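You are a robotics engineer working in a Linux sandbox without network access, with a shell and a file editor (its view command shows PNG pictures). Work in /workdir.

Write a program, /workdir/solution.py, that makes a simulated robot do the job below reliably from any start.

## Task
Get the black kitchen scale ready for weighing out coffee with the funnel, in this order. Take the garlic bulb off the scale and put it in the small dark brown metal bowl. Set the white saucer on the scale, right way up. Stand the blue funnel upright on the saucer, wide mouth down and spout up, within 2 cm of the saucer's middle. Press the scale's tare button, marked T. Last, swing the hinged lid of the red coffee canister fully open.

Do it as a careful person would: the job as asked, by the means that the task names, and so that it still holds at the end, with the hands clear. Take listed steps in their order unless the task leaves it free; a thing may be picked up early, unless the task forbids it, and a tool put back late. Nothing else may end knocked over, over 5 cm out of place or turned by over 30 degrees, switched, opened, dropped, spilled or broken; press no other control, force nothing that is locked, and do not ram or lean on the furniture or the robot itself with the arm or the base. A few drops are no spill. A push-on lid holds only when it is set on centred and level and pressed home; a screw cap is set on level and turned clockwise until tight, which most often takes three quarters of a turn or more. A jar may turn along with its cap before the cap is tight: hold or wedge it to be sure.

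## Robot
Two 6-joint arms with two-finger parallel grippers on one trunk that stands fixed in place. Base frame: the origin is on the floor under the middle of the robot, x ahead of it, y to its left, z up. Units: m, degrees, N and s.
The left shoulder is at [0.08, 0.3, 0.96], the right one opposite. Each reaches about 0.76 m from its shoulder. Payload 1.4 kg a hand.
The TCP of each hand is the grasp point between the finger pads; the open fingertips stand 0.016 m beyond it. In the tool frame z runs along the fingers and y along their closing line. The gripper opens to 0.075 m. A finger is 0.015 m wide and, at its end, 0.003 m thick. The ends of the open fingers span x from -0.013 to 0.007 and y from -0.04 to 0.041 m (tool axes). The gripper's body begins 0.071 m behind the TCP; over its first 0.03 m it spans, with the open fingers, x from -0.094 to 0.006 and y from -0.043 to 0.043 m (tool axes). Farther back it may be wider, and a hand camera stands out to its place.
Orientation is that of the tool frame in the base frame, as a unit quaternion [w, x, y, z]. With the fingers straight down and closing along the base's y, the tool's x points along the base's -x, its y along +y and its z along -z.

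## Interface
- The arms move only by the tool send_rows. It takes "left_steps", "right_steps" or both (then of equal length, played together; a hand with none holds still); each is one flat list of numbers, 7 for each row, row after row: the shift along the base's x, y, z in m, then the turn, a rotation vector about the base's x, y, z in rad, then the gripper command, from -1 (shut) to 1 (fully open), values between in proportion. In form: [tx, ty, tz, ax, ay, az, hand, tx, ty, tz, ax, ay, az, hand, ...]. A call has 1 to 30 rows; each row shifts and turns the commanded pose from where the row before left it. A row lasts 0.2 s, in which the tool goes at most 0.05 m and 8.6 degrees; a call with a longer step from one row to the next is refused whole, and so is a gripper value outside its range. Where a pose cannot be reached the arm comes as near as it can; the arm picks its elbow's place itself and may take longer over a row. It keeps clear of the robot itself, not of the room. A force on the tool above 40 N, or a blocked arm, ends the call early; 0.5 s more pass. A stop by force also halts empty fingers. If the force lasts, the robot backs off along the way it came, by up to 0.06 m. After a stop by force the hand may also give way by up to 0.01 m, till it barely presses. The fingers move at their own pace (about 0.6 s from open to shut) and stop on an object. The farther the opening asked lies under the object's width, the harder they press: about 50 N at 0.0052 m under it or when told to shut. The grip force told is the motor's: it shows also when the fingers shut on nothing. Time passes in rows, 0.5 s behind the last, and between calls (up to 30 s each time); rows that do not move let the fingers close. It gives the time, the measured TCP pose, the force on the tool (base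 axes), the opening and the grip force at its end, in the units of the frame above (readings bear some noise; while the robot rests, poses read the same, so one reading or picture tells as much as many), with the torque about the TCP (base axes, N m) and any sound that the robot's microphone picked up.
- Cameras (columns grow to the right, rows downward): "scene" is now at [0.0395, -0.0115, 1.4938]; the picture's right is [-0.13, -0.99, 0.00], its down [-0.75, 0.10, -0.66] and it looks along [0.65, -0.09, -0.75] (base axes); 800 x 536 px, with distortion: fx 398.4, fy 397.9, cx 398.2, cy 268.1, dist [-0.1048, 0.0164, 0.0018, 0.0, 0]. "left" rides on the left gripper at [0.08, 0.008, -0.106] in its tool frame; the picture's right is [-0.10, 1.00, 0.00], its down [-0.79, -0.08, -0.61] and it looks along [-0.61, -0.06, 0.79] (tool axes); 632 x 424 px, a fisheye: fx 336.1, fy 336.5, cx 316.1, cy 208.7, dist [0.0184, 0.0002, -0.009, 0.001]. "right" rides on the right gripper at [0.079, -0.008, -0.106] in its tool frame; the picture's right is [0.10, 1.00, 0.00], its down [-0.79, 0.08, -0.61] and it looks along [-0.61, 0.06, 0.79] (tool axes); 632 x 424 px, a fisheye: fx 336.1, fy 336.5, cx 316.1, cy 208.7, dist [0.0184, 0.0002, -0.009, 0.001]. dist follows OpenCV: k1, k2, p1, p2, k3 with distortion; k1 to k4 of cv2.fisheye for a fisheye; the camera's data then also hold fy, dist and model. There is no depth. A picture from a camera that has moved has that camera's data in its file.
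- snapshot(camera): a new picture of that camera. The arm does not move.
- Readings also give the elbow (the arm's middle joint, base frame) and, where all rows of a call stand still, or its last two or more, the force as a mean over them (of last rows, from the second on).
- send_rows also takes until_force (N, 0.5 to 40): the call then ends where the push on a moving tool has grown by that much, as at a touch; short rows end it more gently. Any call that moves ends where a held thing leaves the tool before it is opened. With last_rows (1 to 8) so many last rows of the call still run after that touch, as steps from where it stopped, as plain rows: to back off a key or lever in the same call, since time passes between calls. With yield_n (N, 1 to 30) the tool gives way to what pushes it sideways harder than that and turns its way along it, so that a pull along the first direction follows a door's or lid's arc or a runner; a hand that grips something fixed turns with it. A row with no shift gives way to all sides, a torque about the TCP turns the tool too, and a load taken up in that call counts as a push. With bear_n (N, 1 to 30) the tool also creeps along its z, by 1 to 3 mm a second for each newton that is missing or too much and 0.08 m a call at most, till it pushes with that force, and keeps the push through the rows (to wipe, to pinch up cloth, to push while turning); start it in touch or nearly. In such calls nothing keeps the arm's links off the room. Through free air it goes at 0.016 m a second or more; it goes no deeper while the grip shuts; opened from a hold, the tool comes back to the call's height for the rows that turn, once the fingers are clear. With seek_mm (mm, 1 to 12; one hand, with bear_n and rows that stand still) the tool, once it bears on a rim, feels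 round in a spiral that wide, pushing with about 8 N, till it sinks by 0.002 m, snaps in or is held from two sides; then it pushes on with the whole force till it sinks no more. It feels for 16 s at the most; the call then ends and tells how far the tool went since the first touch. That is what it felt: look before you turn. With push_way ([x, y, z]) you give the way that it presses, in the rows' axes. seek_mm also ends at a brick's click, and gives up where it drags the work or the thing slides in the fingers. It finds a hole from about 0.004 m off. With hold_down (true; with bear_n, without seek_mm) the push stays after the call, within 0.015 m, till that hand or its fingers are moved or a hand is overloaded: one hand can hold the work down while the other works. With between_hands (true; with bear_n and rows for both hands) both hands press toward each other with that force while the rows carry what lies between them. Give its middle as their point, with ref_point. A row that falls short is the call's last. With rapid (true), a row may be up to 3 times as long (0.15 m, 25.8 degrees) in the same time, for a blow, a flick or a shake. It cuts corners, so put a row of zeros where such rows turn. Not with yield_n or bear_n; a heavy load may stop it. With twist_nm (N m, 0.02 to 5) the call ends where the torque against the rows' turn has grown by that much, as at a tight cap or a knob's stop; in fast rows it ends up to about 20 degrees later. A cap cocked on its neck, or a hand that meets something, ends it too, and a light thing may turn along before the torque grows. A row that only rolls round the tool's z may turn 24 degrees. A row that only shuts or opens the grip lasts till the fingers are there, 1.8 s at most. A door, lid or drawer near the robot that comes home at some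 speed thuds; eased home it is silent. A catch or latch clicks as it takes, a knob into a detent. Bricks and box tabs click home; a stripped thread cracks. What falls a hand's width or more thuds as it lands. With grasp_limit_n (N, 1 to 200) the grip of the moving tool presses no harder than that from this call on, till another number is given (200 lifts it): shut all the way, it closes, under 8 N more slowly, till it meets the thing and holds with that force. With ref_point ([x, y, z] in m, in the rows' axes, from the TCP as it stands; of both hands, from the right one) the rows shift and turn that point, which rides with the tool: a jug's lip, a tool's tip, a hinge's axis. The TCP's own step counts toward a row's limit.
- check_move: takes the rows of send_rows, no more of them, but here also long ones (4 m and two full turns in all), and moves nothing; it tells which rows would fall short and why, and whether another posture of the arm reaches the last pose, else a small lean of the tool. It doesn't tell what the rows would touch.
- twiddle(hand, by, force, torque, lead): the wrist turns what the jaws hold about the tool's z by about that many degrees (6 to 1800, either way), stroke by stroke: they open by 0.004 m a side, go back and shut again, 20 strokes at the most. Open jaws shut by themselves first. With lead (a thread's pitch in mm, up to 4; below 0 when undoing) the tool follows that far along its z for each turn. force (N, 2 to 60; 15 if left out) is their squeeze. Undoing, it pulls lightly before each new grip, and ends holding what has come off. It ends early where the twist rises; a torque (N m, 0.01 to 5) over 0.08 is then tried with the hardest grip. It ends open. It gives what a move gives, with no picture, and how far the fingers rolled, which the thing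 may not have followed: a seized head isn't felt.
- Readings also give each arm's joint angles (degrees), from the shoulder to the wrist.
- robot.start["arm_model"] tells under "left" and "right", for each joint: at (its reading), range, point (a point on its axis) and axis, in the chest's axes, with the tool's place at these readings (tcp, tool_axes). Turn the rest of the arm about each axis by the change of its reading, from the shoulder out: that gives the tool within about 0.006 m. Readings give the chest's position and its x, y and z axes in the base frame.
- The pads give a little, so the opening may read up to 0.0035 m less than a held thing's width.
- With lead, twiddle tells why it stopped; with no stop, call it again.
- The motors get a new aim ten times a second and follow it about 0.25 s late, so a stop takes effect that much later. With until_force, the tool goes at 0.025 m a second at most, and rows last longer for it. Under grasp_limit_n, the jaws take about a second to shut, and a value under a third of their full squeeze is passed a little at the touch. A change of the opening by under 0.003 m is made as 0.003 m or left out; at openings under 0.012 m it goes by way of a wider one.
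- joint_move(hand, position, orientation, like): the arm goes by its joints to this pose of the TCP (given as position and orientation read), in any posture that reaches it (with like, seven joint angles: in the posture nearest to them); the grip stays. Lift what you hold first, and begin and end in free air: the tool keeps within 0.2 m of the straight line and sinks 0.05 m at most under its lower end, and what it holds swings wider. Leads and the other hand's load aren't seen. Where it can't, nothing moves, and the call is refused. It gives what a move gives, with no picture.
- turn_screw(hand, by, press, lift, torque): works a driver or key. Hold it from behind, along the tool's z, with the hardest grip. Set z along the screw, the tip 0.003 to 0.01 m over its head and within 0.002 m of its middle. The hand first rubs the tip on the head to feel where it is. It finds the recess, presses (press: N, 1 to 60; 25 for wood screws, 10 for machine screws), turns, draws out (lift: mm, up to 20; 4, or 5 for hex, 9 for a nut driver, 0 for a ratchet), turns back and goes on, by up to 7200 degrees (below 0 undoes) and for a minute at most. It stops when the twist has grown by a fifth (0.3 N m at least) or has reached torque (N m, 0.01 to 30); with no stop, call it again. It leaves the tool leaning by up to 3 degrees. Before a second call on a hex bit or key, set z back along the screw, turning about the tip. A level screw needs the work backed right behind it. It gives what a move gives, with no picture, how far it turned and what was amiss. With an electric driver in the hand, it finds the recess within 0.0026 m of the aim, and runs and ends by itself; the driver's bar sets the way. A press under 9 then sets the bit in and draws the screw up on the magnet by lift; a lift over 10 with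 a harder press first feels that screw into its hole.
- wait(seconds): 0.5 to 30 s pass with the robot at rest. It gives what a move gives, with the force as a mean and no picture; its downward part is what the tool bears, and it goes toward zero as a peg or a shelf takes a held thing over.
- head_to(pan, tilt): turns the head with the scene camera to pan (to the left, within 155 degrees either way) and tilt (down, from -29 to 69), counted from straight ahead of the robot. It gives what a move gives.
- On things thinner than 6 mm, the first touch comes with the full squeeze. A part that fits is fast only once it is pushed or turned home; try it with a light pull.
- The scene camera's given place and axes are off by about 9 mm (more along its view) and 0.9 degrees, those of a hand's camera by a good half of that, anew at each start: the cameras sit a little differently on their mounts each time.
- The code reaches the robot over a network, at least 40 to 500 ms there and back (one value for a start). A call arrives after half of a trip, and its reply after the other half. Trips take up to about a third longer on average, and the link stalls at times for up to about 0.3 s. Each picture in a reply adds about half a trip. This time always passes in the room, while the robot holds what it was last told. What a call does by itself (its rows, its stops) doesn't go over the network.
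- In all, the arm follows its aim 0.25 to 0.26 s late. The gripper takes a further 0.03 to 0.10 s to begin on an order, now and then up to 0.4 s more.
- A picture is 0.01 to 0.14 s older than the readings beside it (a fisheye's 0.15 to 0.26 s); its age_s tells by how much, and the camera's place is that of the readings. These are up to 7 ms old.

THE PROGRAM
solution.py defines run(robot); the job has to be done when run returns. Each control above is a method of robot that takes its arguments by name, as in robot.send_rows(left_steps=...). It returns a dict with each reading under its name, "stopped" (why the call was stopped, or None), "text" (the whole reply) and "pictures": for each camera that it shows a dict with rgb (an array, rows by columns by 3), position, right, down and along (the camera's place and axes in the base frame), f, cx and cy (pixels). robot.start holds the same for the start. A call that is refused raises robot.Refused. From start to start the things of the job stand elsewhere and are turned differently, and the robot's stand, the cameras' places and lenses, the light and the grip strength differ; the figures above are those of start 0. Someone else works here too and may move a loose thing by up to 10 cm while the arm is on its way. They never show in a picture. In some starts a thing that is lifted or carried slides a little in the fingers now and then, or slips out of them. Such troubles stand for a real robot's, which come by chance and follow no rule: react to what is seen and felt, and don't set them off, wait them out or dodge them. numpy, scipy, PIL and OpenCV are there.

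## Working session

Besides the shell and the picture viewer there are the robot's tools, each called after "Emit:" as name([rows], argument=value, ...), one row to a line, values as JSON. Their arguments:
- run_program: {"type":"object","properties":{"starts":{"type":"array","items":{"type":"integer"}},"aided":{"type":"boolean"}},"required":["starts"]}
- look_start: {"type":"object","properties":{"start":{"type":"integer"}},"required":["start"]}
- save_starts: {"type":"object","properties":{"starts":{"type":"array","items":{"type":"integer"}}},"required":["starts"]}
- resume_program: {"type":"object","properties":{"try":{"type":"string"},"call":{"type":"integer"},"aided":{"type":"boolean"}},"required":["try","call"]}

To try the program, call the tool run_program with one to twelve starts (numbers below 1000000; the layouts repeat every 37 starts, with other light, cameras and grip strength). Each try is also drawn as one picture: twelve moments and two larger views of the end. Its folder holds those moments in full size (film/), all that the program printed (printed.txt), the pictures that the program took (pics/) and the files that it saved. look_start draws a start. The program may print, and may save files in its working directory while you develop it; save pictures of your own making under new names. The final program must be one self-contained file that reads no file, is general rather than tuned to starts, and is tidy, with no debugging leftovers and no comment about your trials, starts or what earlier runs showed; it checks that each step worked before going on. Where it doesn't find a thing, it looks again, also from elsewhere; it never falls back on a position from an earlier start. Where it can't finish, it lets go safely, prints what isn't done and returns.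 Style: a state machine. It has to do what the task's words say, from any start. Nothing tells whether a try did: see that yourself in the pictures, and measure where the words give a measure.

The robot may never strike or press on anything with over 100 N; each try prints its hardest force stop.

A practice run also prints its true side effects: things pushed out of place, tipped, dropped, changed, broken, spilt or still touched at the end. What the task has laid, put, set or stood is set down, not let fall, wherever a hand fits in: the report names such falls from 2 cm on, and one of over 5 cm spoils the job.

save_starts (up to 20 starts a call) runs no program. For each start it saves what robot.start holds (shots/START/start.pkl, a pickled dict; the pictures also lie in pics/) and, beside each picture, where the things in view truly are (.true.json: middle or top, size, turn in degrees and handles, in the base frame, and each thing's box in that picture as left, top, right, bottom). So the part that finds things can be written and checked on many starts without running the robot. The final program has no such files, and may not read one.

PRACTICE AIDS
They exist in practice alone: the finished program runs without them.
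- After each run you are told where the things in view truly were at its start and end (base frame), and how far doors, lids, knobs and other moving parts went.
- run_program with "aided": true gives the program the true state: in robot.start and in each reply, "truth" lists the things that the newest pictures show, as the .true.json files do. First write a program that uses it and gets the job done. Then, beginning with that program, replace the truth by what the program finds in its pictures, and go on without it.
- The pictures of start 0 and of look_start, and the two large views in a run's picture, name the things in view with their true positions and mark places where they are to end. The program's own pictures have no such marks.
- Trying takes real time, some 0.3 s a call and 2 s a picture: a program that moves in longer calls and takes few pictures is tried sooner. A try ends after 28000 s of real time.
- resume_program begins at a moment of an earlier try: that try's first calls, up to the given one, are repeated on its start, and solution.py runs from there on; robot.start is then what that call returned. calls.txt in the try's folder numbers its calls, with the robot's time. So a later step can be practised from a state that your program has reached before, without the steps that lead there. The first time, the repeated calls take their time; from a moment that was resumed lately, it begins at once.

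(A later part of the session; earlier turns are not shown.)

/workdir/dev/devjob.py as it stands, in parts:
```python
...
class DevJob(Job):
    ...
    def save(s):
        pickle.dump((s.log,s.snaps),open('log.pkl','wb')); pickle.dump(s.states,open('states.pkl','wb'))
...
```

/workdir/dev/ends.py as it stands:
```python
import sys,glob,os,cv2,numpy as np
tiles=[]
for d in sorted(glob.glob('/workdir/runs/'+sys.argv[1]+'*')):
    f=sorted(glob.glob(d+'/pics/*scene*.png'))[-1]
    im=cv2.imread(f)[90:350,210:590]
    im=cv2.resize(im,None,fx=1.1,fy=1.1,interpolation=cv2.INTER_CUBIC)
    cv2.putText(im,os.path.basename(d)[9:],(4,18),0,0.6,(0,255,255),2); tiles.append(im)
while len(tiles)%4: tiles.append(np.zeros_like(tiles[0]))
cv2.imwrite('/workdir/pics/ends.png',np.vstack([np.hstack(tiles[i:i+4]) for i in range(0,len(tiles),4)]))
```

```bash
cd /workdir; cat src/p1_geometry.py; cat dev/devjob.py dev/t24.py dev/rp.py dev/sol_garlic.py dev/sol_dev.py
```

```text
"""Get a kitchen scale ready for weighing out coffee with a funnel.

Every picture is compared with shape models of the things and of the fingers. One Kalman
filter turns the edges found into the things' poses and into the errors of the arms and
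cameras. The arms are steered by these corrected poses, and a state machine takes the steps
in order, checks each in a new picture and repeats what did not hold.
"""
import collections
import contextlib
import functools
import itertools

import cv2
import numpy as np
from scipy.ndimage import map_coordinates
from scipy.spatial import ConvexHull
from scipy.spatial.transform import Rotation

SIDES = ("left", "right")
THINGS = ("canister", "scale", "saucer", "funnel", "bowl", "garlic")
UP = np.array([0.0, 0.0, 1.0])
DEG = np.pi / 180

# Measures in metres. A thing's own origin is the middle of its foot.
COUNTER = 0.90
WORK_AREA = ((0.25, 0.90), (-0.50, 0.50))
SCALE_SIZE = (0.2205, 0.17, 0.018)
PAN = np.array([0.018, 0.0, 0.018])
DISPLAY = np.array([-0.085, -0.001, 0.018])
DISPLAY_SIZE = (0.025, 0.061)
TARE = np.array([-0.086, -0.055, 0.021])
HINGE = np.array([0.042, 0.0, 0.087])
LID_OPEN = 105 * DEG
LABEL_HALF_WIDTH = 43 * DEG
SAUCER_RADIUS = 0.07
SAUCER_WELL = 0.017
FOOT_RADII = {"scale": 0.08, "canister": 0.04, "funnel": 0.055, "saucer": 0.038, "bowl": 0.025,
              "garlic": 0.008}
YAW_DOUBTS = {"scale": 5, "canister": 12}
FULL_OPENING = 0.075
FINGERTIP = np.array([0.002, 0.0, 0.016])
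UPPER_TIP = np.array([-0.0046, 0.0, 0.016])
LOWER_TIP = np.array([0.0067, 0.0, 0.016])


# ---------------------------------------------------------------- geometry

def unit(v):
    return v / (np.linalg.norm(v, axis=-1, keepdims=True) + 1e-12)


def turn(vector):
    return cv2.Rodrigues(np.asarray(vector, float))[0]


def turn_vector(matrix):
    return Rotation.from_matrix(matrix).as_rotvec()


def attitude(heading, tilt, roll=0.0):
    """Tool axes for fingers that lean by `tilt` from straight down toward `heading`."""
    down = np.diag([-1.0, 1.0, -1.0])
    return turn(heading * UP) @ turn([0, -tilt, 0]) @ down @ turn(roll * UP)


def heading_of(R):
    return np.arctan2(R[1, 2], R[0, 2])


def tilt_of(R):
    return np.arccos(np.clip(-R[2, 2], -1, 1))


def roll_of(R):
    return np.arctan2(R[2, 1], -R[2, 0])


def level(direction):
    return unit(direction * [1, 1, 0])


def apart(a, b):
    """The distance of two points as seen from above."""
    return np.linalg.norm((a - b)[..., :2], axis=-1)


class Pose:
    """A rigid placement. J, if given, is its shift and turn per unit of the filter's state."""

    def __init__(self, p=(0, 0, 0), R=np.eye(3), J=None):
        self.p, self.R, self.J = np.array(p, float), R, J

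    def __call__(self, points):
        return np.asarray(points) @ self.R.T + self.p

    def local(self, points):
        return (np.asarray(points) - self.p) @ self.R

    def __matmul__(self, other):
        p, J = self(other.p), None
        if self.J is not None:
            J = self.J.copy()
            J[:3] += np.cross(J[3:].T, p - self.p).T
        return Pose(p, self.R @ other.R, J)

    def inverse(self):
        return Pose(-self.p @ self.R, self.R.T)

    def shifted(self, shift):
        return Pose(self.p + shift, self.R)

    def step_to(self, other):
        return np.r_[other.p - self.p, turn_vector(other.R @ self.R.T)]

    def stepped(self, step):
        return Pose(self.p + step[:3], turn(step[3:]) @ self.R)

    def lean(self):
        return np.arccos(np.clip(self.R[2, 2], -1, 1))

    def yaw(self):
        return np.arctan2(self.R[1, 0], self.R[0, 0])


def circle(radius, z, x=0.0, n=48):
    a = np.arange(n) * 2 * np.pi / n
    return np.c_[x + radius * np.cos(a), radius * np.sin(a), np.full(n, z)]


def lathe(*profile, x=0.0):
    return np.vstack([circle(radius, z, x) for radius, z in profile])


def box(xs, ys, zs):
    return np.array(list(itertools.product(xs, ys, zs)), float)


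def slab(length, width, corner, zs):
    ring = circle(corner, 0.0, n=24) @ turn(7.5 * DEG * UP).T
    ring[:, :2] += np.sign(ring[:, :2]) * [length / 2 - corner, width / 2 - corner]
    return np.vstack([ring + z * UP for z in zs])


# ---------------------------------------------------------------- shape models

class Solid:
    """A convex part. With a cue, its silhouette is looked for; it always hides and obstructs."""

    def __init__(self, points, cue=None, rough=0.0003, edge_where=None):
        self.points, self.cue, self.rough, self.edge_where = points, cue, rough, edge_where
        self.hull = ConvexHull(points)
        self.planes = np.unique(self.hull.equations.round(6), axis=0)
        self.middle = points.mean(0)
        self.radius = np.linalg.norm(points - self.middle, axis=1).max()

    def skin(self):
        """Points all over the surface, about a centimetre apart, corners included."""
        corners = self.points[self.hull.simplices]
        edges = [corners + share * (np.roll(corners, 1, 1) - corners)
                 for share in np.linspace(0.1, 0.9, 9)]
        points = np.vstack([self.points, np.reshape(edges, (-1, 3))])
        cells = np.rint(points / [0.01, 0.01, 0.008])
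        return points[np.unique(cells, axis=0, return_index=True)[1]]

    def outline(self, eye, step):
        """Silhouette points from `eye`, about `step` radians apart, with tangent and outward."""
        ahead = unit(self.middle - eye)
        side = unit(np.cross(ahead, [0.011, 0.023, 1.0]))
        rays = self.points - eye
        depth = np.maximum(rays @ ahead, 1e-3)
        flat = np.c_[rays @ side, rays @ np.cross(ahead, side)] / depth[:, None]
        loop = cv2.convexHull((1000 * flat).astype(np.float32), returnPoints=False).ravel()
        loop = np.r_[loop, loop[0]]
        run = np.r_[0, np.cumsum(np.linalg.norm(np.diff(flat[loop], axis=0), axis=1))]
        at = np.arange(0, run[-1], max(step, run[-1] / 90))
        i = np.clip(np.searchsorted(run, at, "right") - 1, 0, len(loop) - 2)
        share = (at - run[i]) / np.maximum(run[i + 1] - run[i], 1e-9)
        chord = self.points[loop[i + 1]] - self.points[loop[i]]
        points = self.points[loop[i]] + chord * share[:, None]
        outward = unit(np.cross(chord, points - eye))
        outward *= np.sign(np.sum(outward * (points - self.middle), 1))[:, None]
        keep = slice(None) if self.edge_where is None else self.edge_where(points)
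        return points[keep], unit(chord)[keep], outward[keep]

    def gap(self, points):
        """The least distance of the points from the surface, below zero inside."""
        near = points[np.linalg.norm(points - self.middle, axis=1) < self.radius + 0.07]
        return (near @ self.planes[:, :3].T + self.planes[:, 3]).max(1).min(initial=0.07)

    def entry(self, eye, points, grow):
        """Share of the way from `eye` to each point at which the ray enters; inf if it misses."""
        rate = (points - eye) @ self.planes[:, :3].T
        start = self.planes[:, :3] @ eye + self.planes[:, 3] - grow
        t = -start / np.where(abs(rate) < 1e-12, 1e-12, rate)
        enter = np.where(rate < 0, t, 0.0).max(1)
        leave = np.where(rate >= 0, t, np.inf).min(1)
        return np.where(enter < leave, enter, np.inf)


class Marking:
    """A line or a border on a surface, seen only from the side that it faces."""

    def __init__(self, points, outward, facing, cue, rough=0.0003, grazing=0.2):
        self.points, self.cue, self.rough, self.grazing = points, cue, rough, grazing
        self.outward = np.broadcast_to(outward, points.shape)
        self.facing = np.broadcast_to(facing, points.shape)

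    def outline(self, eye, _step):
        keep = np.sum(self.facing * unit(eye - self.points), 1) > self.grazing
        return self.points[keep], np.cross(self.facing, self.outward)[keep], self.outward[keep]


def display_border():
    points, outward = [], []
    for axis, sign in itertools.product((0, 1), (-1, 1)):
        out, along = sign * np.eye(3)[axis], np.eye(3)[1 - axis]
        for share in np.linspace(-0.42, 0.42, 10 - 4 * axis):
            points.append(DISPLAY + out * DISPLAY_SIZE[axis] / 2
                          + along * share * DISPLAY_SIZE[1 - axis])
            outward.append(out)
    return Marking(np.array(points), np.array(outward), UP, "bright")


def saucer_rings():
    """The saucer's edge and the blue line inside it."""
    radial, slope = circle(1.0, 0.0, n=72), 20 * DEG
    return [Marking(circle(0.0701, 0.021, n=72), radial, UP, "pale", rough=0.001, grazing=0.08),
            Marking(circle(0.0642, 0.0212, n=72), radial * np.cos(slope) + UP * np.sin(slope),
                    UP * np.cos(slope) - radial * np.sin(slope), "line", grazing=0.3)]


def finger(sign):
    """One finger, from the middle of its pad, in the tool's axes."""
    def part(corners, **more):
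        return Solid(np.array(corners) * [1, sign, 1], **more)

    tip = [(x, y, 0.016) for x in (0.0067, -0.0046) for y in (0, 0.0029)]
    pad = [(0.0043, 0, 0), (0.0043, 0.0073, 0), (-0.0183, 0, 0)]
    waist = [(0.0085, 0, -0.03), (0.0085, 0.0126, -0.03), (-0.0468, 0.0022, -0.03)]
    root = [(x, y, z) for x in (0.009, -0.094) for y in (0.002, 0.023) for z in (-0.062, -0.07)]
    return [part(tip + pad, cue="dark", edge_where=lambda p: p[:, 2] > 0.0005),
            part(pad + waist, cue="dark", edge_where=lambda p: abs(p[:, 2] + 0.013) < 0.0125),
            part(waist + root + [(-0.05, 0.016, -0.035)])]


SHAPES = {
    "scale": [Solid(slab(*SCALE_SIZE[:2], 0.022, (0.0135, 0.018)), "dark",
                    edge_where=lambda p: p[:, 2] > 0.0178),
              Solid(slab(0.20, 0.15, 0.02, (0.0, 0.0135))), display_border()],
    "canister": [Solid(lathe((0.0395, 0.0015), (0.0395, 0.085)), "red")],
    "lid": [Solid(lathe((0.0412, -0.002), (0.0412, 0.0068), x=-HINGE[0]), "red"),
            Solid(box((-0.098, -0.08), (-0.012, 0.012), (-0.001, 0.003)))],
    "funnel": [Solid(lathe((0.0555, 0.0), (0.0555, 0.0072), (0.0083, 0.0725)), "blue"),
               Solid(lathe((0.0083, 0.0725), (0.0057, 0.125)), "blue")],
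    "saucer": [Solid(lathe((0.038, 0.0), (0.07, 0.019))), *saucer_rings()],
    "bowl": [Solid(lathe((0.0256, 0.0), (0.0419, 0.027), (0.0489, 0.06)), "dark", rough=0.0012,
                   edge_where=lambda p: p[:, 2] > 0.012)],
    "garlic": [Solid(lathe((0.017, 0.0), (0.022, 0.008), (0.018, 0.025), (0.008, 0.033)),
                     "cream", rough=0.003)],
}
WHOLE = {"lid": "canister"}
LEAST_FIT = {"garlic": 0.4}
COLOURS = {
    "scale": lambda red, green, blue: abs(red - blue) < 25,
    "funnel": lambda red, green, blue: blue > 1.25 * red + 4,
    "bowl": lambda red, green, blue: red < 85 and blue < 0.88 * red,
    "garlic": lambda red, green, blue: red > 80 and 0.75 * red < blue < 0.96 * red,
}
BOWL_MOUTH = Marking(np.vstack([circle(0.005 * k, 0.06, n=6 * k) for k in range(1, 9)]),
                     np.eye(3)[0], UP, "bright", grazing=0.4)
DISPLAY_LINE = Marking(box(np.linspace(-0.003, 0.006, 4), np.linspace(-0.025, 0.025, 21), [0])
                       + DISPLAY, np.eye(3)[0], UP, "bright", grazing=0.4)
LABEL_BAND = Marking(np.vstack([circle(0.04, z, n=180) for z in (0.047, 0.056, 0.065)]),
                     UP, np.tile(circle(1.0, 0.0, n=180), (3, 1)), "bright", grazing=0.3)
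FINGERS = {1: finger(1), -1: finger(-1)}
PALM = [Solid(box((-0.094, 0.006), (-0.043, 0.043), (-0.085, -0.071))),
        Solid(lathe((0.033, -0.19), (0.033, -0.085), x=-0.044))]
CAMERA_CASE = [Solid(box((-0.013, 0.013), (-0.013, 0.013), (-0.027, 0.0)))]
CAMERA_STALK = [Solid(box((-0.01, 0.08), (-0.014, 0.014), (-0.132, -0.112)))]
import core, pickle, time, traceback, sys, numpy as np
from core import *
from viz import overlay
np.set_printoptions(precision=1,suppress=True,linewidth=190)
N={'canister':'coffee canister','funnel':'funnel','scale':'kitchen scale','saucer':'saucer','bowl':'copper bowl','garlic':'garlic'}
KEEP=('errand','taken_at','canister_home','clicked')
def desc(p):
    z=p.R[:,2]; return '(%.0f %.0f %.0f)'%tuple(p.p*1000)+' h%.0f t%.0f r%.0f'%(np.arctan2(z[1],z[0])/DEG,np.arccos(-z[2])/DEG,np.arctan2(p.R[2,1],-p.R[2,0])/DEG)
class DevJob(Job):
    def __init__(s,robot):
        s.n=0; s.log=[('start',{},robot.start)]; s.truth={}; s.snaps={}; s.states={}; super().__init__(robot)
        w=s.world; ob=w.observe
        def observe(pic,names=None):
            v=ob(pic,names)
            if names is None: s.report(pic,v)
            return v
        w.observe=observe
        for fn in ('search','search_lid'):
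            def wrap(fn=fn,f=getattr(w,fn)):
                def g(pic,*a):
                    t=time.process_time(); r=f(pic,*a); print(' #%d'%s.n,fn,*a,r,'%.1fs'%(time.process_time()-t),s.tell(a[0] if a else 'lid',r) if r else ''); s.snap(); return r
                setattr(w,fn,g)
            wrap()
        def named(words,f):
            def g(): print('==',words,'gib',s.watch.garlic_in_bowl,'zero',s.watch.display_is_zero); return f()
            return g
        s.steps=[(a,b,named(a,c)) for a,b,c in s.steps]
        call=s.watch.call
        def devcall(control,**a):
            s.n+=1; r=call(control,**a); s.log.append((control,a,r))
            if r.get('truth'):
                t=r['truth']; t=t['things'] if isinstance(t,dict) else t
                s.truth={o['name']:o for o in t}
            if r['stopped']: print(' #%d STOPPED'%s.n,r['stopped'])
            if 'grasp_limit_n' in a: print(' #%d grip'%s.n,*[r[k] for k in r if 'grip' in k])
            if r.get('heard'): print(' #%d heard'%s.n,r['heard'])
            return r
        s.watch.call=devcall
        for a in s.arms.values():
            a.call=devcall
            def wrap(a=a,g=a.glide):
                def glide(*goals,**k):
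                    try: return g(*goals,**k)
                    finally:
                        e=a.tool.step_to(goals[-1]); r=w.readings
                        print(' #%d t%.0f %s ->'%(s.n,r['clock'],a.side[0]),desc(goals[-1]),'via%d'%(len(goals)-1) if len(goals)>1 else '','err',(-e[:3]*1000).round(0),'%.1fdeg'%(np.linalg.norm(e[3:])/DEG),'lead',(a.lead()*1000).round(0),'w%.1f'%(1000*w.opening(a.side)))
                a.glide=glide
            wrap()
    def tell(s,n,v):
        w=s.world; p=w.pose(n); out=' %s%s'%(n[:3],{True:'+',False:'X',None:'?'}[v])
        if n=='lid':
            t=s.truth.get('coffee canister lid')
            return out+'%.0f'%(w.lid_angle()/DEG)+('/%.0f'%t['now'] if t else '')
        t=s.truth.get(N[n])
        if t and v is not None:
            c=np.array(t['centre'][:2])
            if n=='funnel': c=c-0.01*np.array([np.cos(t['yaw']*DEG),np.sin(t['yaw']*DEG)])
            d=(p.p-np.r_[c,t['foot_top_z'][0]]-s.gauge())*1000; out+='(%.0f %.0f %.0f)'%tuple(d)
            if p.lean()>1.5*DEG or t['tilt']>1: out+='L%.0f/%.0f'%(p.lean()/DEG,t['tilt'])
            if n=='canister': out+='y%.0f/%.0f'%(p.yaw()/DEG,t['yaw']+90)
        return out
    def snap(s):
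        w=s.world
        s.snaps[s.n]=(w.x.copy(),w.P.copy(),dict(w.places),{k:x for k,x in w.readings.items() if k not in('pictures','truth')})
        s.states[s.n]={k:getattr(s,k,None) for k in KEEP}; s.states[s.n].update(gib=s.watch.garlic_in_bowl,side=s.carrier and s.carrier.side)
    def report(s,pic,v):
        w=s.world
        print(' #%d look %s'%(s.n,pic.camera),''.join(s.tell(n,v.get(n)) for n in w.places if v.get(n) is not None),''.join('F' if x else 'x' for k,x in v.items() if 'finger' in k))
        overlay(w,pic,'o%03d.png'%s.n); s.snap()
    def gauge(s):
        if 'kitchen scale' in s.truth: s.sc=s.truth['kitchen scale']['centre']
        if 'scale' not in s.world.places or not hasattr(s,'sc'): return 0
        return (s.world.pose('scale').p-s.sc)*[1,1,0]
    def save(s):
        pickle.dump((s.log,s.snaps),open('log.pkl','wb')); pickle.dump(s.states,open('states.pkl','wb'))
def resumed(robot,run,n):
    import glob,os
    d=glob.glob('/workdir/runs/'+run+'*')[0]
    log,snaps=pickle.load(open(d+'/log.pkl','rb'))
    class Rb:
        start=log[0][2]
        def __getattr__(s,k): return getattr(robot,k)
    j=DevJob(Rb()); w=j.world; m=max(k for k in snaps if k<=n)
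    x,P,pl,r=snaps[m]; w.x,w.P,w.places=x.copy(),P.copy(),dict(pl)
    for c,a,r in log[1:n+1]: w.readings={**w.readings,**r}
    j.n=n; j.log=log[:n+1]; j.snaps={k:v for k,v in snaps.items() if k<=n}
    if os.path.exists(d+'/states.pkl'):
        j.states={k:v for k,v in pickle.load(open(d+'/states.pkl','rb')).items() if k<=n}
        for k,v in j.states[m].items(): setattr(j,k,v)
        j.watch.garlic_in_bowl=j.gib; j.carrier=j.arms.get(j.side)
    for a in j.arms.values(): a.commanded=w.told_tool(a.side); a.opening=min(w.opening(a.side),.075)
    return j
def play(make):
    sys.stdout=open('debug.txt','w'); j=make()
    try: j.run()
    except Exception: traceback.print_exc(file=sys.stdout)
    print('END',j.n,w_clock(j)); j.save(); sys.stdout.flush()
def w_clock(j): return j.world.readings['clock']
def can(j):
    c=j.truth.get('coffee canister',{}); l=j.truth.get('coffee canister lid',{})
    return 'can',c.get('centre'),c.get('yaw'),c.get('tilt'),'lid',l.get('now')
from rp import *
from devjob import desc
def world(run,n):
    R=Run(run); m=max(k for k in R.snaps if k<=n); w,pic=R.at(m); arms={s:Arm(s,w,None) for s in SIDES}
    return w,arms,Planner(w,arms)
if __name__=='__main__':
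  w,arms,P=world('023_start7',333); arm=arms['left']; arm.opening=0
  def under_lid(R, angle):
    point = HINGE + turn([0, angle, 0]) @ [-0.068, 0.0, -0.006]
    return Pose(w.pose("canister")(point) - R @ FINGERTIP, R)
  for R in list(P.attitudes(arm, w.pose("lid").p, (85, 80, 75, 70), (90, -90)))[:12]:
    p=under_lid(R,18*DEG); q=p.shifted(-.09*level(R[:,2]))
    print(desc(p),arm.clearance([p,under_lid(R,110*DEG)],0,['canister']),arm.clearance([q],0))
import pickle,glob,sys,copy
from core import *
from viz import *
np.set_printoptions(precision=2,suppress=True,linewidth=170)
class Run:
    def __init__(s,run):
        s.dir=sorted(glob.glob('/workdir/runs/'+run+'*'))[0]; s.log,s.snaps=pickle.load(open(s.dir+'/log.pkl','rb'))
    def pic(s,n):
        c,a,r=s.log[n]; return Picture(a['camera'],r['pictures'][a['camera']])
    def at(s,n):
        w=World(s.log[0][2]); x,P,pl,r=s.snaps[n]; w.x,w.P,w.places,w.readings=x.copy(),P.copy(),dict(pl),r
        w.pictured_at={k:w.angles(k) for k in SIDES}
        return w,s.pic(n)
def detail(w,pic,name):
    for t in w.traces(pic,{name})[name]:
        off,found=pic.find_edges(t.part.cue,t.pixels,t.normals,5)
        print(' ',t.part.cue,len(off),'sig',t.sigma.mean().round(2),' '.join('%.1f'%o if f else '-' for o,f in zip(off[::2],found[::2])))
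import sys; sys.path.insert(0,'/workdir/dev')
from devjob import *
def make(robot):
    j=DevJob(robot); j.steps=j.undone=j.steps[:1]; return j
def run(robot):
    play(lambda: make(robot))
import sys; sys.path.insert(0,'/workdir/dev')
from devjob import *
def run(robot):
    play(lambda: DevJob(robot))
```

```bash
cd /workdir; ls runs/043_start2026 runs/043_start2026/pics | head -120; cat runs/043_start2026/printed.txt; cut -c1-220 runs/043_start2026/calls.txt | head -70; python3 dev/ends.py 043
```

```text
runs/043_start2026:
calls.txt
film
film.png
pics
printed.txt
solution.py

runs/043_start2026/pics:
000_left.json
000_left.png
000_right.json
000_right.png
000_scene.json
000_scene.png
006_scene.json
006_scene.png
007_right.json
007_right.png
012_right.json
012_right.png
017_right.json
017_right.png
020_right.json
020_right.png
021_scene.json
021_scene.png
027_right.json
027_right.png
028_scene.json
028_scene.png
031_right.json
031_right.png
035_right.json
035_right.png
045_scene.json
045_scene.png
050_scene.json
050_scene.png
055_scene.json
055_scene.png
060_scene.json
060_scene.png
065_scene.json
065_scene.png
070_scene.json
070_scene.png
075_scene.json
075_scene.png
080_scene.json
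080_scene.png
Setback: the right arm was stopped: stopped in row 8 (right hand): the held thing left the tool; the commanded pose is now the measured one.
Setback: no arm can take the garlic.
Setback: no arm can take the garlic.
Setback: no arm can take the garlic.
Setback: no arm can take the garlic.
Setback: no arm can take the garlic.
Setback: no arm can take the garlic.
Setback: no arm can take the garlic.
Not done: the garlic in the bowl; the saucer on the scale; the funnel on the saucer; the scale tared; the lid's catch undone; the canister back in its place; the lid fully open.
1 2.5 s send_rows
2 4.9 s send_rows
3 6.2 s head_to
4 7.4 s wait
5 7.5 s snapshot
6 13.0 s snapshot
7 18.4 s send_rows
8 19.6 s wait
9 19.7 s snapshot
10 21.9 s send_rows
11 23.0 s send_rows
12 24.2 s wait
13 24.4 s snapshot
14 26.5 s send_rows
15 27.7 s wait
16 27.9 s snapshot
17 28.5 s snapshot
18 30.5 s send_rows
19 31.6 s send_rows
20 32.7 s send_rows
21 33.9 s wait
22 34.1 s snapshot
23 34.6 s snapshot
24 37.9 s send_rows
25 39.1 s wait
26 39.3 s snapshot
27 41.2 s send_rows
28 42.4 s wait
29 42.5 s snapshot
30 45.7 s send_rows
31 47.4 s wait
32 49.7 s send_rows
33 53.0 s send_rows
34 54.5 s send_rows
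35 55.7 s head_to
36 56.9 s wait
37 57.0 s snapshot
38 70.5 s wait
39 71.7 s head_to
40 72.9 s wait
41 73.0 s snapshot
42 85.5 s wait
43 86.6 s head_to
44 87.8 s wait
45 88.0 s snapshot
46 100.3 s wait
47 101.5 s head_to
48 102.7 s wait
49 102.8 s snapshot
50 114.9 s wait
51 116.0 s head_to
52 117.2 s wait
53 117.4 s snapshot
54 130.0 s wait
55 131.2 s head_to
56 132.3 s wait
57 132.5 s snapshot
58 144.8 s wait
59 146.0 s head_to
60 147.2 s wait
61 147.4 s snapshot
62 159.3 s wait
63 160.4 s head_to
64 161.6 s wait
65 161.8 s snapshot
66 163.8 s wait
67 165.5 s wait
```

View /workdir/pics/ends.png

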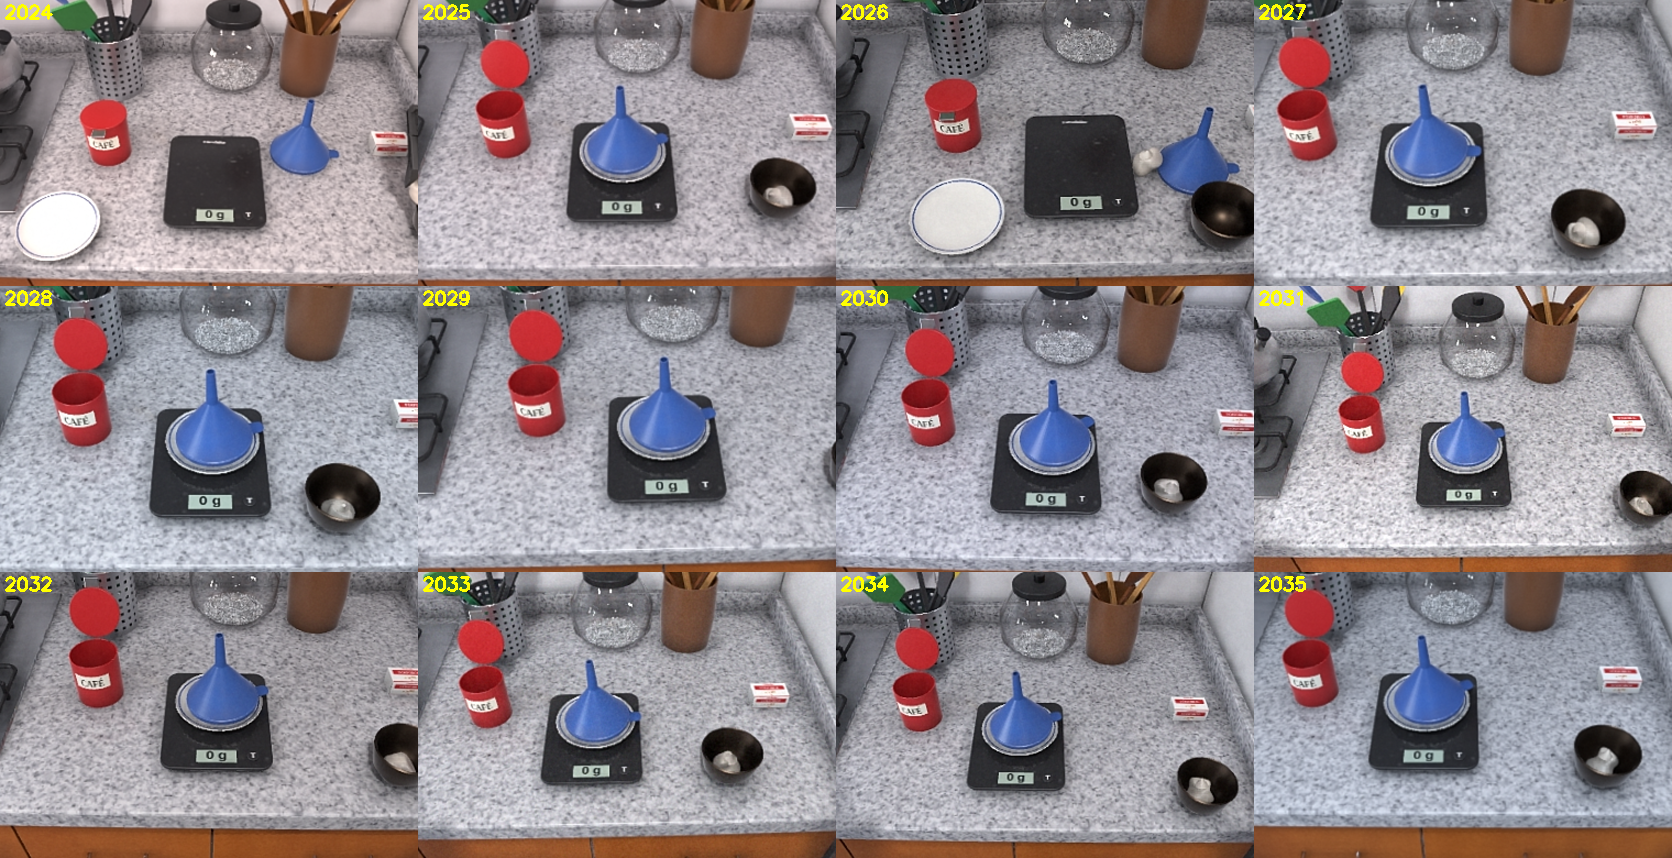

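```bash
cd /workdir; python3 -c "
from PIL import Image
ims=[Image.open('runs/043_start2026/pics/%s.png'%n) for n in ['006_scene','031_right','035_right','045_scene']]
a=ims[0].crop((250,150,650,400)).resize((800,500)); d=ims[3].crop((250,150,650,400)).resize((800,500))
m=Image.new('RGB',(1600,930)); m.paste(a,(0,0)); m.paste(d,(800,0)); m.paste(ims[1],(0,500)); m.paste(ims[2],(800,500)); m.save('pics/m.png')
"; cut -c1-200 runs/043_start2024/calls.txt | sed -n 25,62p; ls runs/043_start2024/pics | grep png; cat dev/t49.py
```

```text
25 32.6 s send_rows
26 33.6 s send_rows
27 34.6 s send_rows
28 37.8 s send_rows
29 38.8 s wait
30 38.9 s snapshot
31 40.6 s send_rows
32 41.7 s wait
33 41.8 s snapshot
34 47.2 s send_rows
35 48.3 s wait
36 48.4 s snapshot
37 48.9 s snapshot
38 50.9 s wait
39 54.8 s wait
40 58.5 s wait
41 62.2 s wait
42 65.8 s wait
43 69.5 s wait
44 73.1 s wait
45 77.0 s wait
46 80.6 s wait
47 84.2 s wait
48 87.9 s wait
49 91.6 s wait
50 95.2 s wait
51 98.8 s wait
52 102.4 s wait
53 106.1 s wait
54 109.8 s wait
55 113.3 s wait
56 116.8 s wait
57 120.3 s wait
58 125.7 s wait
59 127.2 s wait
60 130.0 s send_rows
000_left.png
000_right.png
000_scene.png
006_scene.png
007_right.png
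011_right.png
014_right.png
018_right.png
019_scene.png
026_right.png
027_scene.png
035_right.png
038_right.png
042_right.png
043_scene.png
import os
os.environ['OMP_NUM_THREADS']=os.environ['OPENBLAS_NUM_THREADS']='1'
import pickle,json,core,time,sys,glob,collections,multiprocessing as mp
from core import *
st=pickle.load(open('../shots/1/start.pkl','rb'))
N={'canister':'coffee canister','funnel':'funnel','scale':'kitchen scale','saucer':'saucer','bowl':'copper bowl','garlic':'garlic'}
z=np.zeros(6)
if not os.path.exists('errs.pkl'):
    E=[];L={}
    for d in sorted(glob.glob('/workdir/runs/02[5-8]*')+glob.glob('/workdir/runs/03[1256]*')):
        if not os.path.exists(d+'/log.pkl'): continue
        log,snaps=pickle.load(open(d+'/log.pkl','rb')); x,P,pl,r=snaps[max(snaps)]
        w=World(log[0][2]); w.x,w.P,w.places,w.readings=x,P,pl,r
        t=log[0][2]['truth']; t=t['things'] if isinstance(t,dict) else t; T={o['name']:o for o in t}
        if all(n in T for n in N.values()): L[int(d.split('start')[1])%37]=T
        g=(w.pose('scale').p-T['kitchen scale']['centre'])*[1,1,0] if 'kitchen scale' in T else np.zeros(3)
        E.append((os.path.basename(d),x,g))
    for s in range(37):
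        T={o['name']:o for o in json.load(open(f'../shots/{s}/pics/000_scene.true.json'))['things']}
        if all(n in T for n in N.values()): L[s]=T
    pickle.dump((E,L),open('errs.pkl','wb'))
E,L=pickle.load(open('errs.pkl','rb'))
def setup(s,e):
    name,x,g=E[e]; w=World(st); w.x=x.copy(); arms={k:Arm(k,w,None) for k in SIDES}; T=L[s]
    for n in N:
        t=T[N[n]]; c=np.array(t['centre'][:2])
        if n=='funnel': c=c-0.01*np.array([np.cos(t['yaw']*DEG),np.sin(t['yaw']*DEG)])
        w.put(n,Pose(np.r_[c,t['foot_top_z'][0]]+g),z)
    w.put_lid(0,0); return w,arms,Planner(w,arms)
def one(a):
    s,e=a; w,arms,P=setup(s,e); bad=[]
    for n in ('garlic','saucer','funnel'):
        for k in range(3):
            r=P.errand(n)
            if r is None or k==2: bad.append(n); w.put(n,Pose(P.target(ERRANDS[n][0])),z); break
            w.put(n,Pose(P.target(r[0])),z)
            if r[0] is ERRANDS[n][0]: break
    w.drop('garlic'); arm=arms['right']; sc=w.pose('scale')
    if not any(arm.fits([Pose(sc(TARE)-R@LOWER_TIP+h*UP,R) for h in (.004,.04)],0) for R in P.attitudes(arm,sc(TARE),(25,30,35,40,45))): bad.append('tare')
    if P.meeting_place() is None: bad.append('meet')
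    arm=arms['left']; w.put_lid(24*DEG,0)
    def ul(R,angle): return Pose(w.pose('canister')(HINGE+turn([0,angle,0])@[-0.068,0,-0.006])-R@FINGERTIP,R)
    if not any(arm.fits([ul(R,20*DEG).shifted(-.09*level(R[:,2])),ul(R,20*DEG),ul(R,110*DEG)],0,['canister']) for R in P.attitudes(arm,w.pose('lid').p,(85,80,75,70),(90,-90))): bad.append('swing')
    return s,e,bad
if __name__=='__main__':
    print(len(E),len(L))
    with mp.Pool() as p: res=p.map(one,[(s,e) for s in L for e in range(len(E)) if (e+s)%7==0 or L[s]['kitchen scale']['centre'][0]>0.6 and (e+s)%2==0],4)
    c=collections.defaultdict(list)
    for s,e,bad in res:
        for b in bad: c[b,s].append(e)
    print(len(res),sum(bool(r[2]) for r in res)); print(dict(c))
```

View /workdir/pics/m.png

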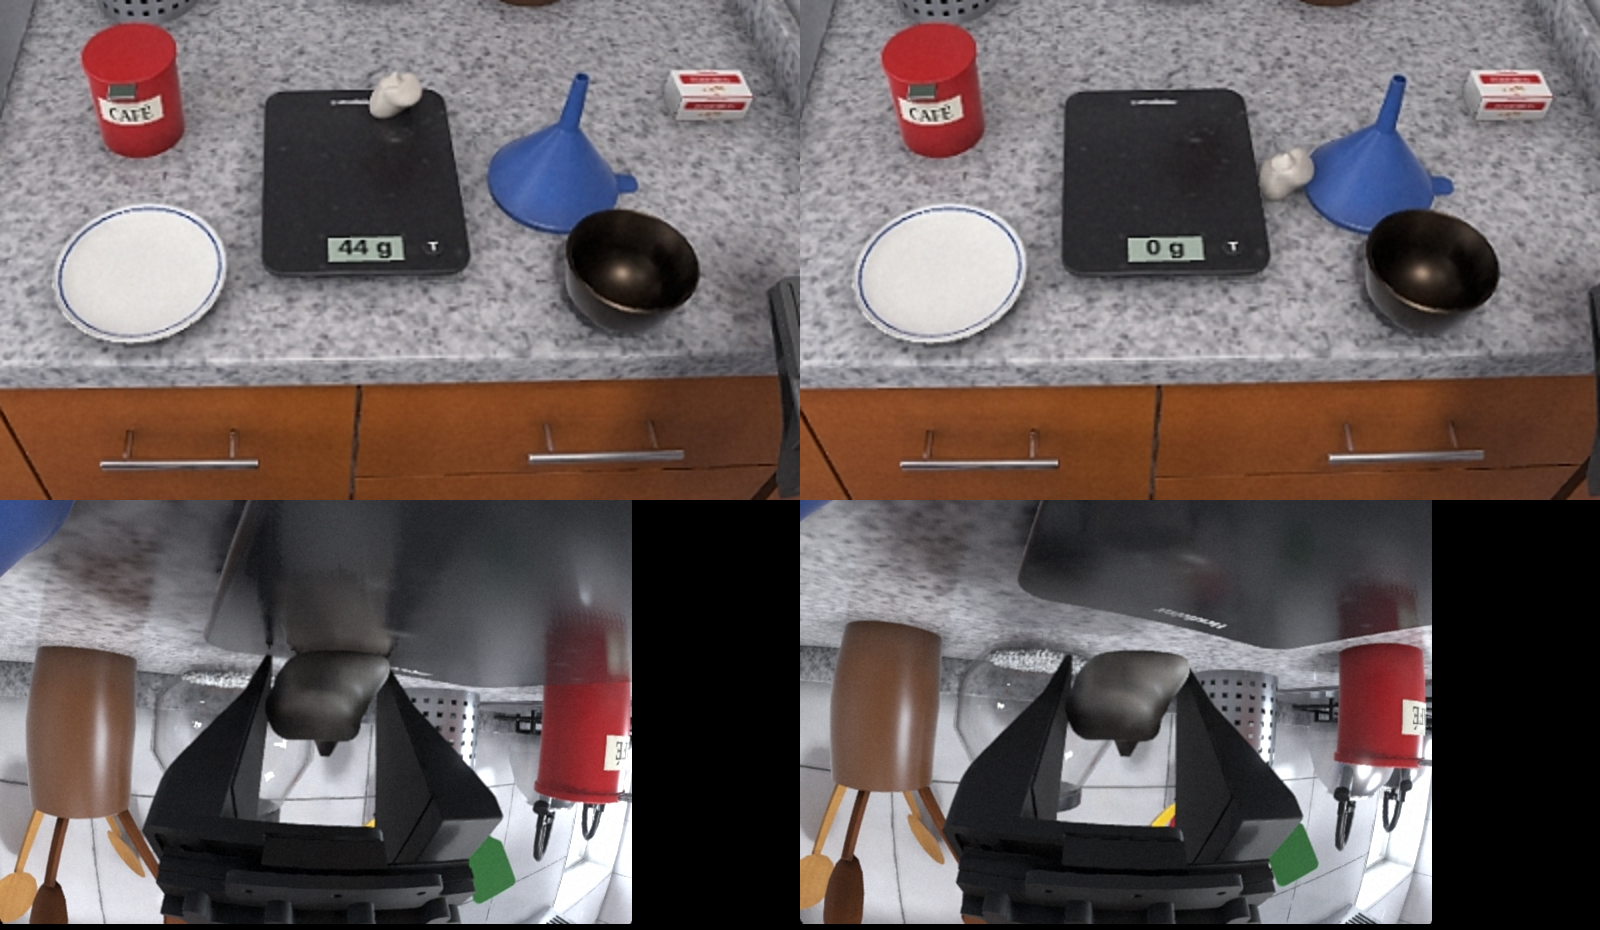

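```bash
cd /workdir; cp dev/sol_garlic.py solution.py; python3 - <<'E'
import pickle,numpy as np
st=pickle.load(open('shots/1/start.pkl','rb'))
print(st['arm_model']['right']['range'], st['arm_model']['right']['at'])
E
cat dev/sum.sh dev/dbg.sh dev/sol_drop.py; nproc
```

```text
[[-148.0, 173.0], [-88.0, 118.0], [0.0, 0.0], [2.0, 175.0], [-88.0, 88.0], [2.0, 178.0], [-118.0, 118.0]] [-0.23, 7.9, 0.0, 118.36, 53.66, 89.59, -0.31]
# sum.sh RUNPREFIX : setbacks and steps
for d in /workdir/runs/$1*; do echo "--- $(basename $d)"; grep -E "^==|Setback|STOPPED|Traceback|Error|Not done|ready|^END|heard" $d/debug.txt | sed 's/gib.*//; s/the //g; s/; commanded pose.*//' | tr '\n' '|' | cut -c1-${2:-900}; echo; done
# dbg.sh RUN FROM-PATTERN [N]
f=$(ls -d /workdir/runs/$1* | head -1)/debug.txt
sed -n "/$2/,\$p" $f | head -${3:-60} | cut -c1-${4:-170}
import sys; sys.path.insert(0,'/workdir/dev')
from devjob import *
class Dropper(DevJob):
    """Practice only: lets each thing go once on its way, to exercise the recovery."""
    def __init__(s,robot):
        super().__init__(robot); s.done=set()
        rng=np.random.default_rng(int(abs(robot.start['pictures']['scene']['position'][0])*1e6))
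        s.frac={n:rng.uniform(0,1) for n in ('garlic','saucer','funnel')}
        for a in s.arms.values():
            def wrap(a=a,send=a.send):
                def f(steps,**k):
                    n=s.errand.name if s.carrier is a else None
                    if n and n not in s.done and len(steps)>8 and s.world.held_by(a.side):
                        s.done.add(n); m=max(1,int(len(steps)*s.frac[n])); send(steps[:m],**k)
                        print('== DROP',n,m,len(steps),desc(a.tool))
                        try:
                            a.opening=min(.075,s.world.opening(a.side)+(.03 if n=='saucer' else .012)); send([np.zeros(6)]*4)
                            if n=='saucer': send([np.r_[-.012*level(a.tool.R[:,2]),0,0,0]]*2+[np.zeros(6)])
                        except Setback: pass
                        a.opening=0; send([np.zeros(6)]*2); a.commanded=s.world.told_tool(a.side)
                        raise Setback('dropped')
                    return send(steps,**k)
                a.send=f
            wrap()
        s.steps=s.steps[:3]; s.undone=s.steps
def run(robot):
    play(lambda: Dropper(robot))
2
```

Emit:
run_program(starts=[2024,2026], aided=true)

```text
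start 2024: the program ran to its end; ended at 140 s after 94 calls; force stops 0; side effects: none; picture: runs/044_start2024/film.png
truly, at the start (base frame, m): garlic middle [0.657, -0.016, 0.936], turned 102.0 degrees; copper bowl middle [0.493, -0.327, 0.93], turned 59.0 degrees; saucer middle [0.47, 0.255, 0.911], turned -54.0 degrees; kitchen scale pan top [0.598, 0.0, 0.918], turned -90.0 degrees; funnel middle [0.662, -0.173, 0.962], turned -90.0 degrees; kitchen scale tare button middle [0.494, -0.055, 0.919], slid to -0.0 (shut 0.0, open 0.002); coffee canister lid middle [0.658, 0.2, 0.989], turned to -0.0 degrees (shut 0.0, open 105.0); silicone pot grip middle [0.35, -0.542, 1.051], turned -90.0 degrees; front right gas knob middle [0.56, 0.55, 0.919], turned to 0.0 degrees (shut 0.0, open 180.0); coffee canister middle [0.66, 0.2, 0.942], turned -90.0 degrees; silicone pot grip middle [0.35, -0.626, 1.051], turned -90.0 degrees; matches box middle [0.68, -0.34, 0.915], turned -90.0 degrees; utensil unit top drawer middle [0.644, -0.215, 0.719], slid to 0.0 (shut 0.0, open 0.43); back right gas knob middle [0.56, 0.613, 0.919], turned to 0.0 degrees (shut 0.0, open 180.0); kitchen scale middle [0.58, 0.0, 0.909], turned -90.0 degrees; oven function knob middle [0.391, -0.577, 1.18], turned to 0.0 degrees (shut 0.0, open 120.0)
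truly, at the end (base frame, m): garlic middle [0.491, -0.326, 0.923], turned 57.0 degrees; copper bowl middle [0.493, -0.327, 0.93], turned 59.0 degrees; saucer middle [0.47, 0.255, 0.911], turned -54.0 degrees; kitchen scale pan top [0.598, 0.0, 0.918], turned -90.0 degrees; funnel middle [0.662, -0.173, 0.962], turned -90.0 degrees; kitchen scale tare button middle [0.494, -0.055, 0.919], slid to -0.0 (shut 0.0, open 0.002); coffee canister lid middle [0.658, 0.2, 0.989], turned to -0.0 degrees (shut 0.0, open 105.0); silicone pot grip middle [0.35, -0.542, 1.051], turned -90.0 degrees; oven function knob middle [0.391, -0.577, 1.18], turned to 0.0 degrees (shut 0.0, open 120.0); silicone pot grip middle [0.35, -0.626, 1.051], turned -90.0 degrees; front right gas knob middle [0.56, 0.55, 0.919], turned to 0.0 degrees (shut 0.0, open 180.0); strainer middle [0.6, -0.423, 1.291], turned -90.0 degrees
truly, parts that move: kitchen scale tare button slides from 0 (shut) to 2 (open) mm: -0 at the start, -0 to -0 on the way, -0 at the end; coffee canister lid turns from 0 (shut) to 105 (open) degrees: -0 at the start, -0 to -0 on the way, -0 at the end; front right gas knob turns from 0 (shut) to 180 (open) degrees: 0 at the start, 0 to 0 on the way, 0 at the end; utensil unit top drawer slides from 0 (shut) to 430 (open) mm: 0 at the start, 0 to 0 on the way, 0 at the end; back right gas knob turns from 0 (shut) to 180 (open) degrees: 0 at the start, 0 to 0 on the way, 0 at the end; oven function knob turns from 0 (shut) to 120 (open) degrees: 0 at the start, 0 to 0 on the way, 0 at the end

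start 2026: the program ran to its end; ended at 103 s after 62 calls; force stops 0; side effects: none; picture: runs/044_start2026/film.png
truly, at the start (base frame, m): garlic middle [0.663, -0.084, 0.936], turned -150.0 degrees; copper bowl middle [0.447, -0.246, 0.93], turned -91.0 degrees; saucer middle [0.476, 0.131, 0.911], turned 102.0 degrees; kitchen scale pan top [0.598, -0.05, 0.918], turned -90.0 degrees; funnel middle [0.578, -0.231, 0.962], turned -90.0 degrees; kitchen scale tare button middle [0.494, -0.105, 0.919], slid to -0.0 (shut 0.0, open 0.002); coffee canister lid middle [0.658, 0.15, 0.989], turned to -0.0 degrees (shut 0.0, open 105.0); front right gas knob middle [0.56, 0.5, 0.919], turned to 0.0 degrees (shut 0.0, open 180.0); kitchen scale middle [0.58, -0.05, 0.909], turned -90.0 degrees; back right gas knob middle [0.56, 0.563, 0.919], turned to 0.0 degrees (shut 0.0, open 180.0); utensil unit top drawer middle [0.644, -0.265, 0.719], slid to 0.0 (shut 0.0, open 0.43); coffee canister middle [0.66, 0.15, 0.942], turned -90.0 degrees; matches box middle [0.68, -0.39, 0.915], turned -90.0 degrees; back middle gas knob middle [0.56, 0.625, 0.919], turned to 0.0 degrees (shut 0.0, open 180.0)
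truly, at the end (base frame, m): garlic middle [0.44, -0.251, 0.924], turned -172.0 degrees; copper bowl middle [0.447, -0.246, 0.93], turned -91.0 degrees; saucer middle [0.476, 0.131, 0.911], turned 102.0 degrees; kitchen scale pan top [0.598, -0.05, 0.918], turned -90.0 degrees; funnel middle [0.578, -0.231, 0.962], turned -90.0 degrees; kitchen scale tare button middle [0.494, -0.105, 0.919], slid to -0.0 (shut 0.0, open 0.002); coffee canister lid middle [0.658, 0.15, 0.989], turned to -0.0 degrees (shut 0.0, open 105.0); silicone pot grip middle [0.35, -0.592, 1.051], turned -90.0 degrees; oven function knob middle [0.391, -0.628, 1.18], turned to 0.0 degrees (shut 0.0, open 120.0); silicone pot grip middle [0.35, -0.676, 1.051], turned -90.0 degrees; front right gas knob middle [0.56, 0.5, 0.919], turned to 0.0 degrees (shut 0.0, open 180.0); back right gas knob middle [0.56, 0.563, 0.919], turned to 0.0 degrees (shut 0.0, open 180.0)
truly, parts that move: kitchen scale tare button slides from 0 (shut) to 2 (open) mm: -0 at the start, -0 to -0 on the way, -0 at the end; coffee canister lid turns from 0 (shut) to 105 (open) degrees: -0 at the start, -0 to -0 on the way, -0 at the end; front right gas knob turns from 0 (shut) to 180 (open) degrees: 0 at the start, 0 to 0 on the way, 0 at the end; back right gas knob turns from 0 (shut) to 180 (open) degrees: 0 at the start, 0 to 0 on the way, 0 at the end; utensil unit top drawer slides from 0 (shut) to 430 (open) mm: 0 at the start, 0 to 0 on the way, 0 at the end; back middle gas knob turns from 0 (shut) to 180 (open) degrees: 0 at the start, 0 to 0 on the way, 0 at the end; oven function knob turns from 0 (shut) to 120 (open) degrees: 0 at the start, 0 to 0 on the way, 0 at the end; utensil unit second drawer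 slides from 0 (shut) to 430 (open) mm: 0 at the start, 0 to 0 on the way, 0 at the end
```

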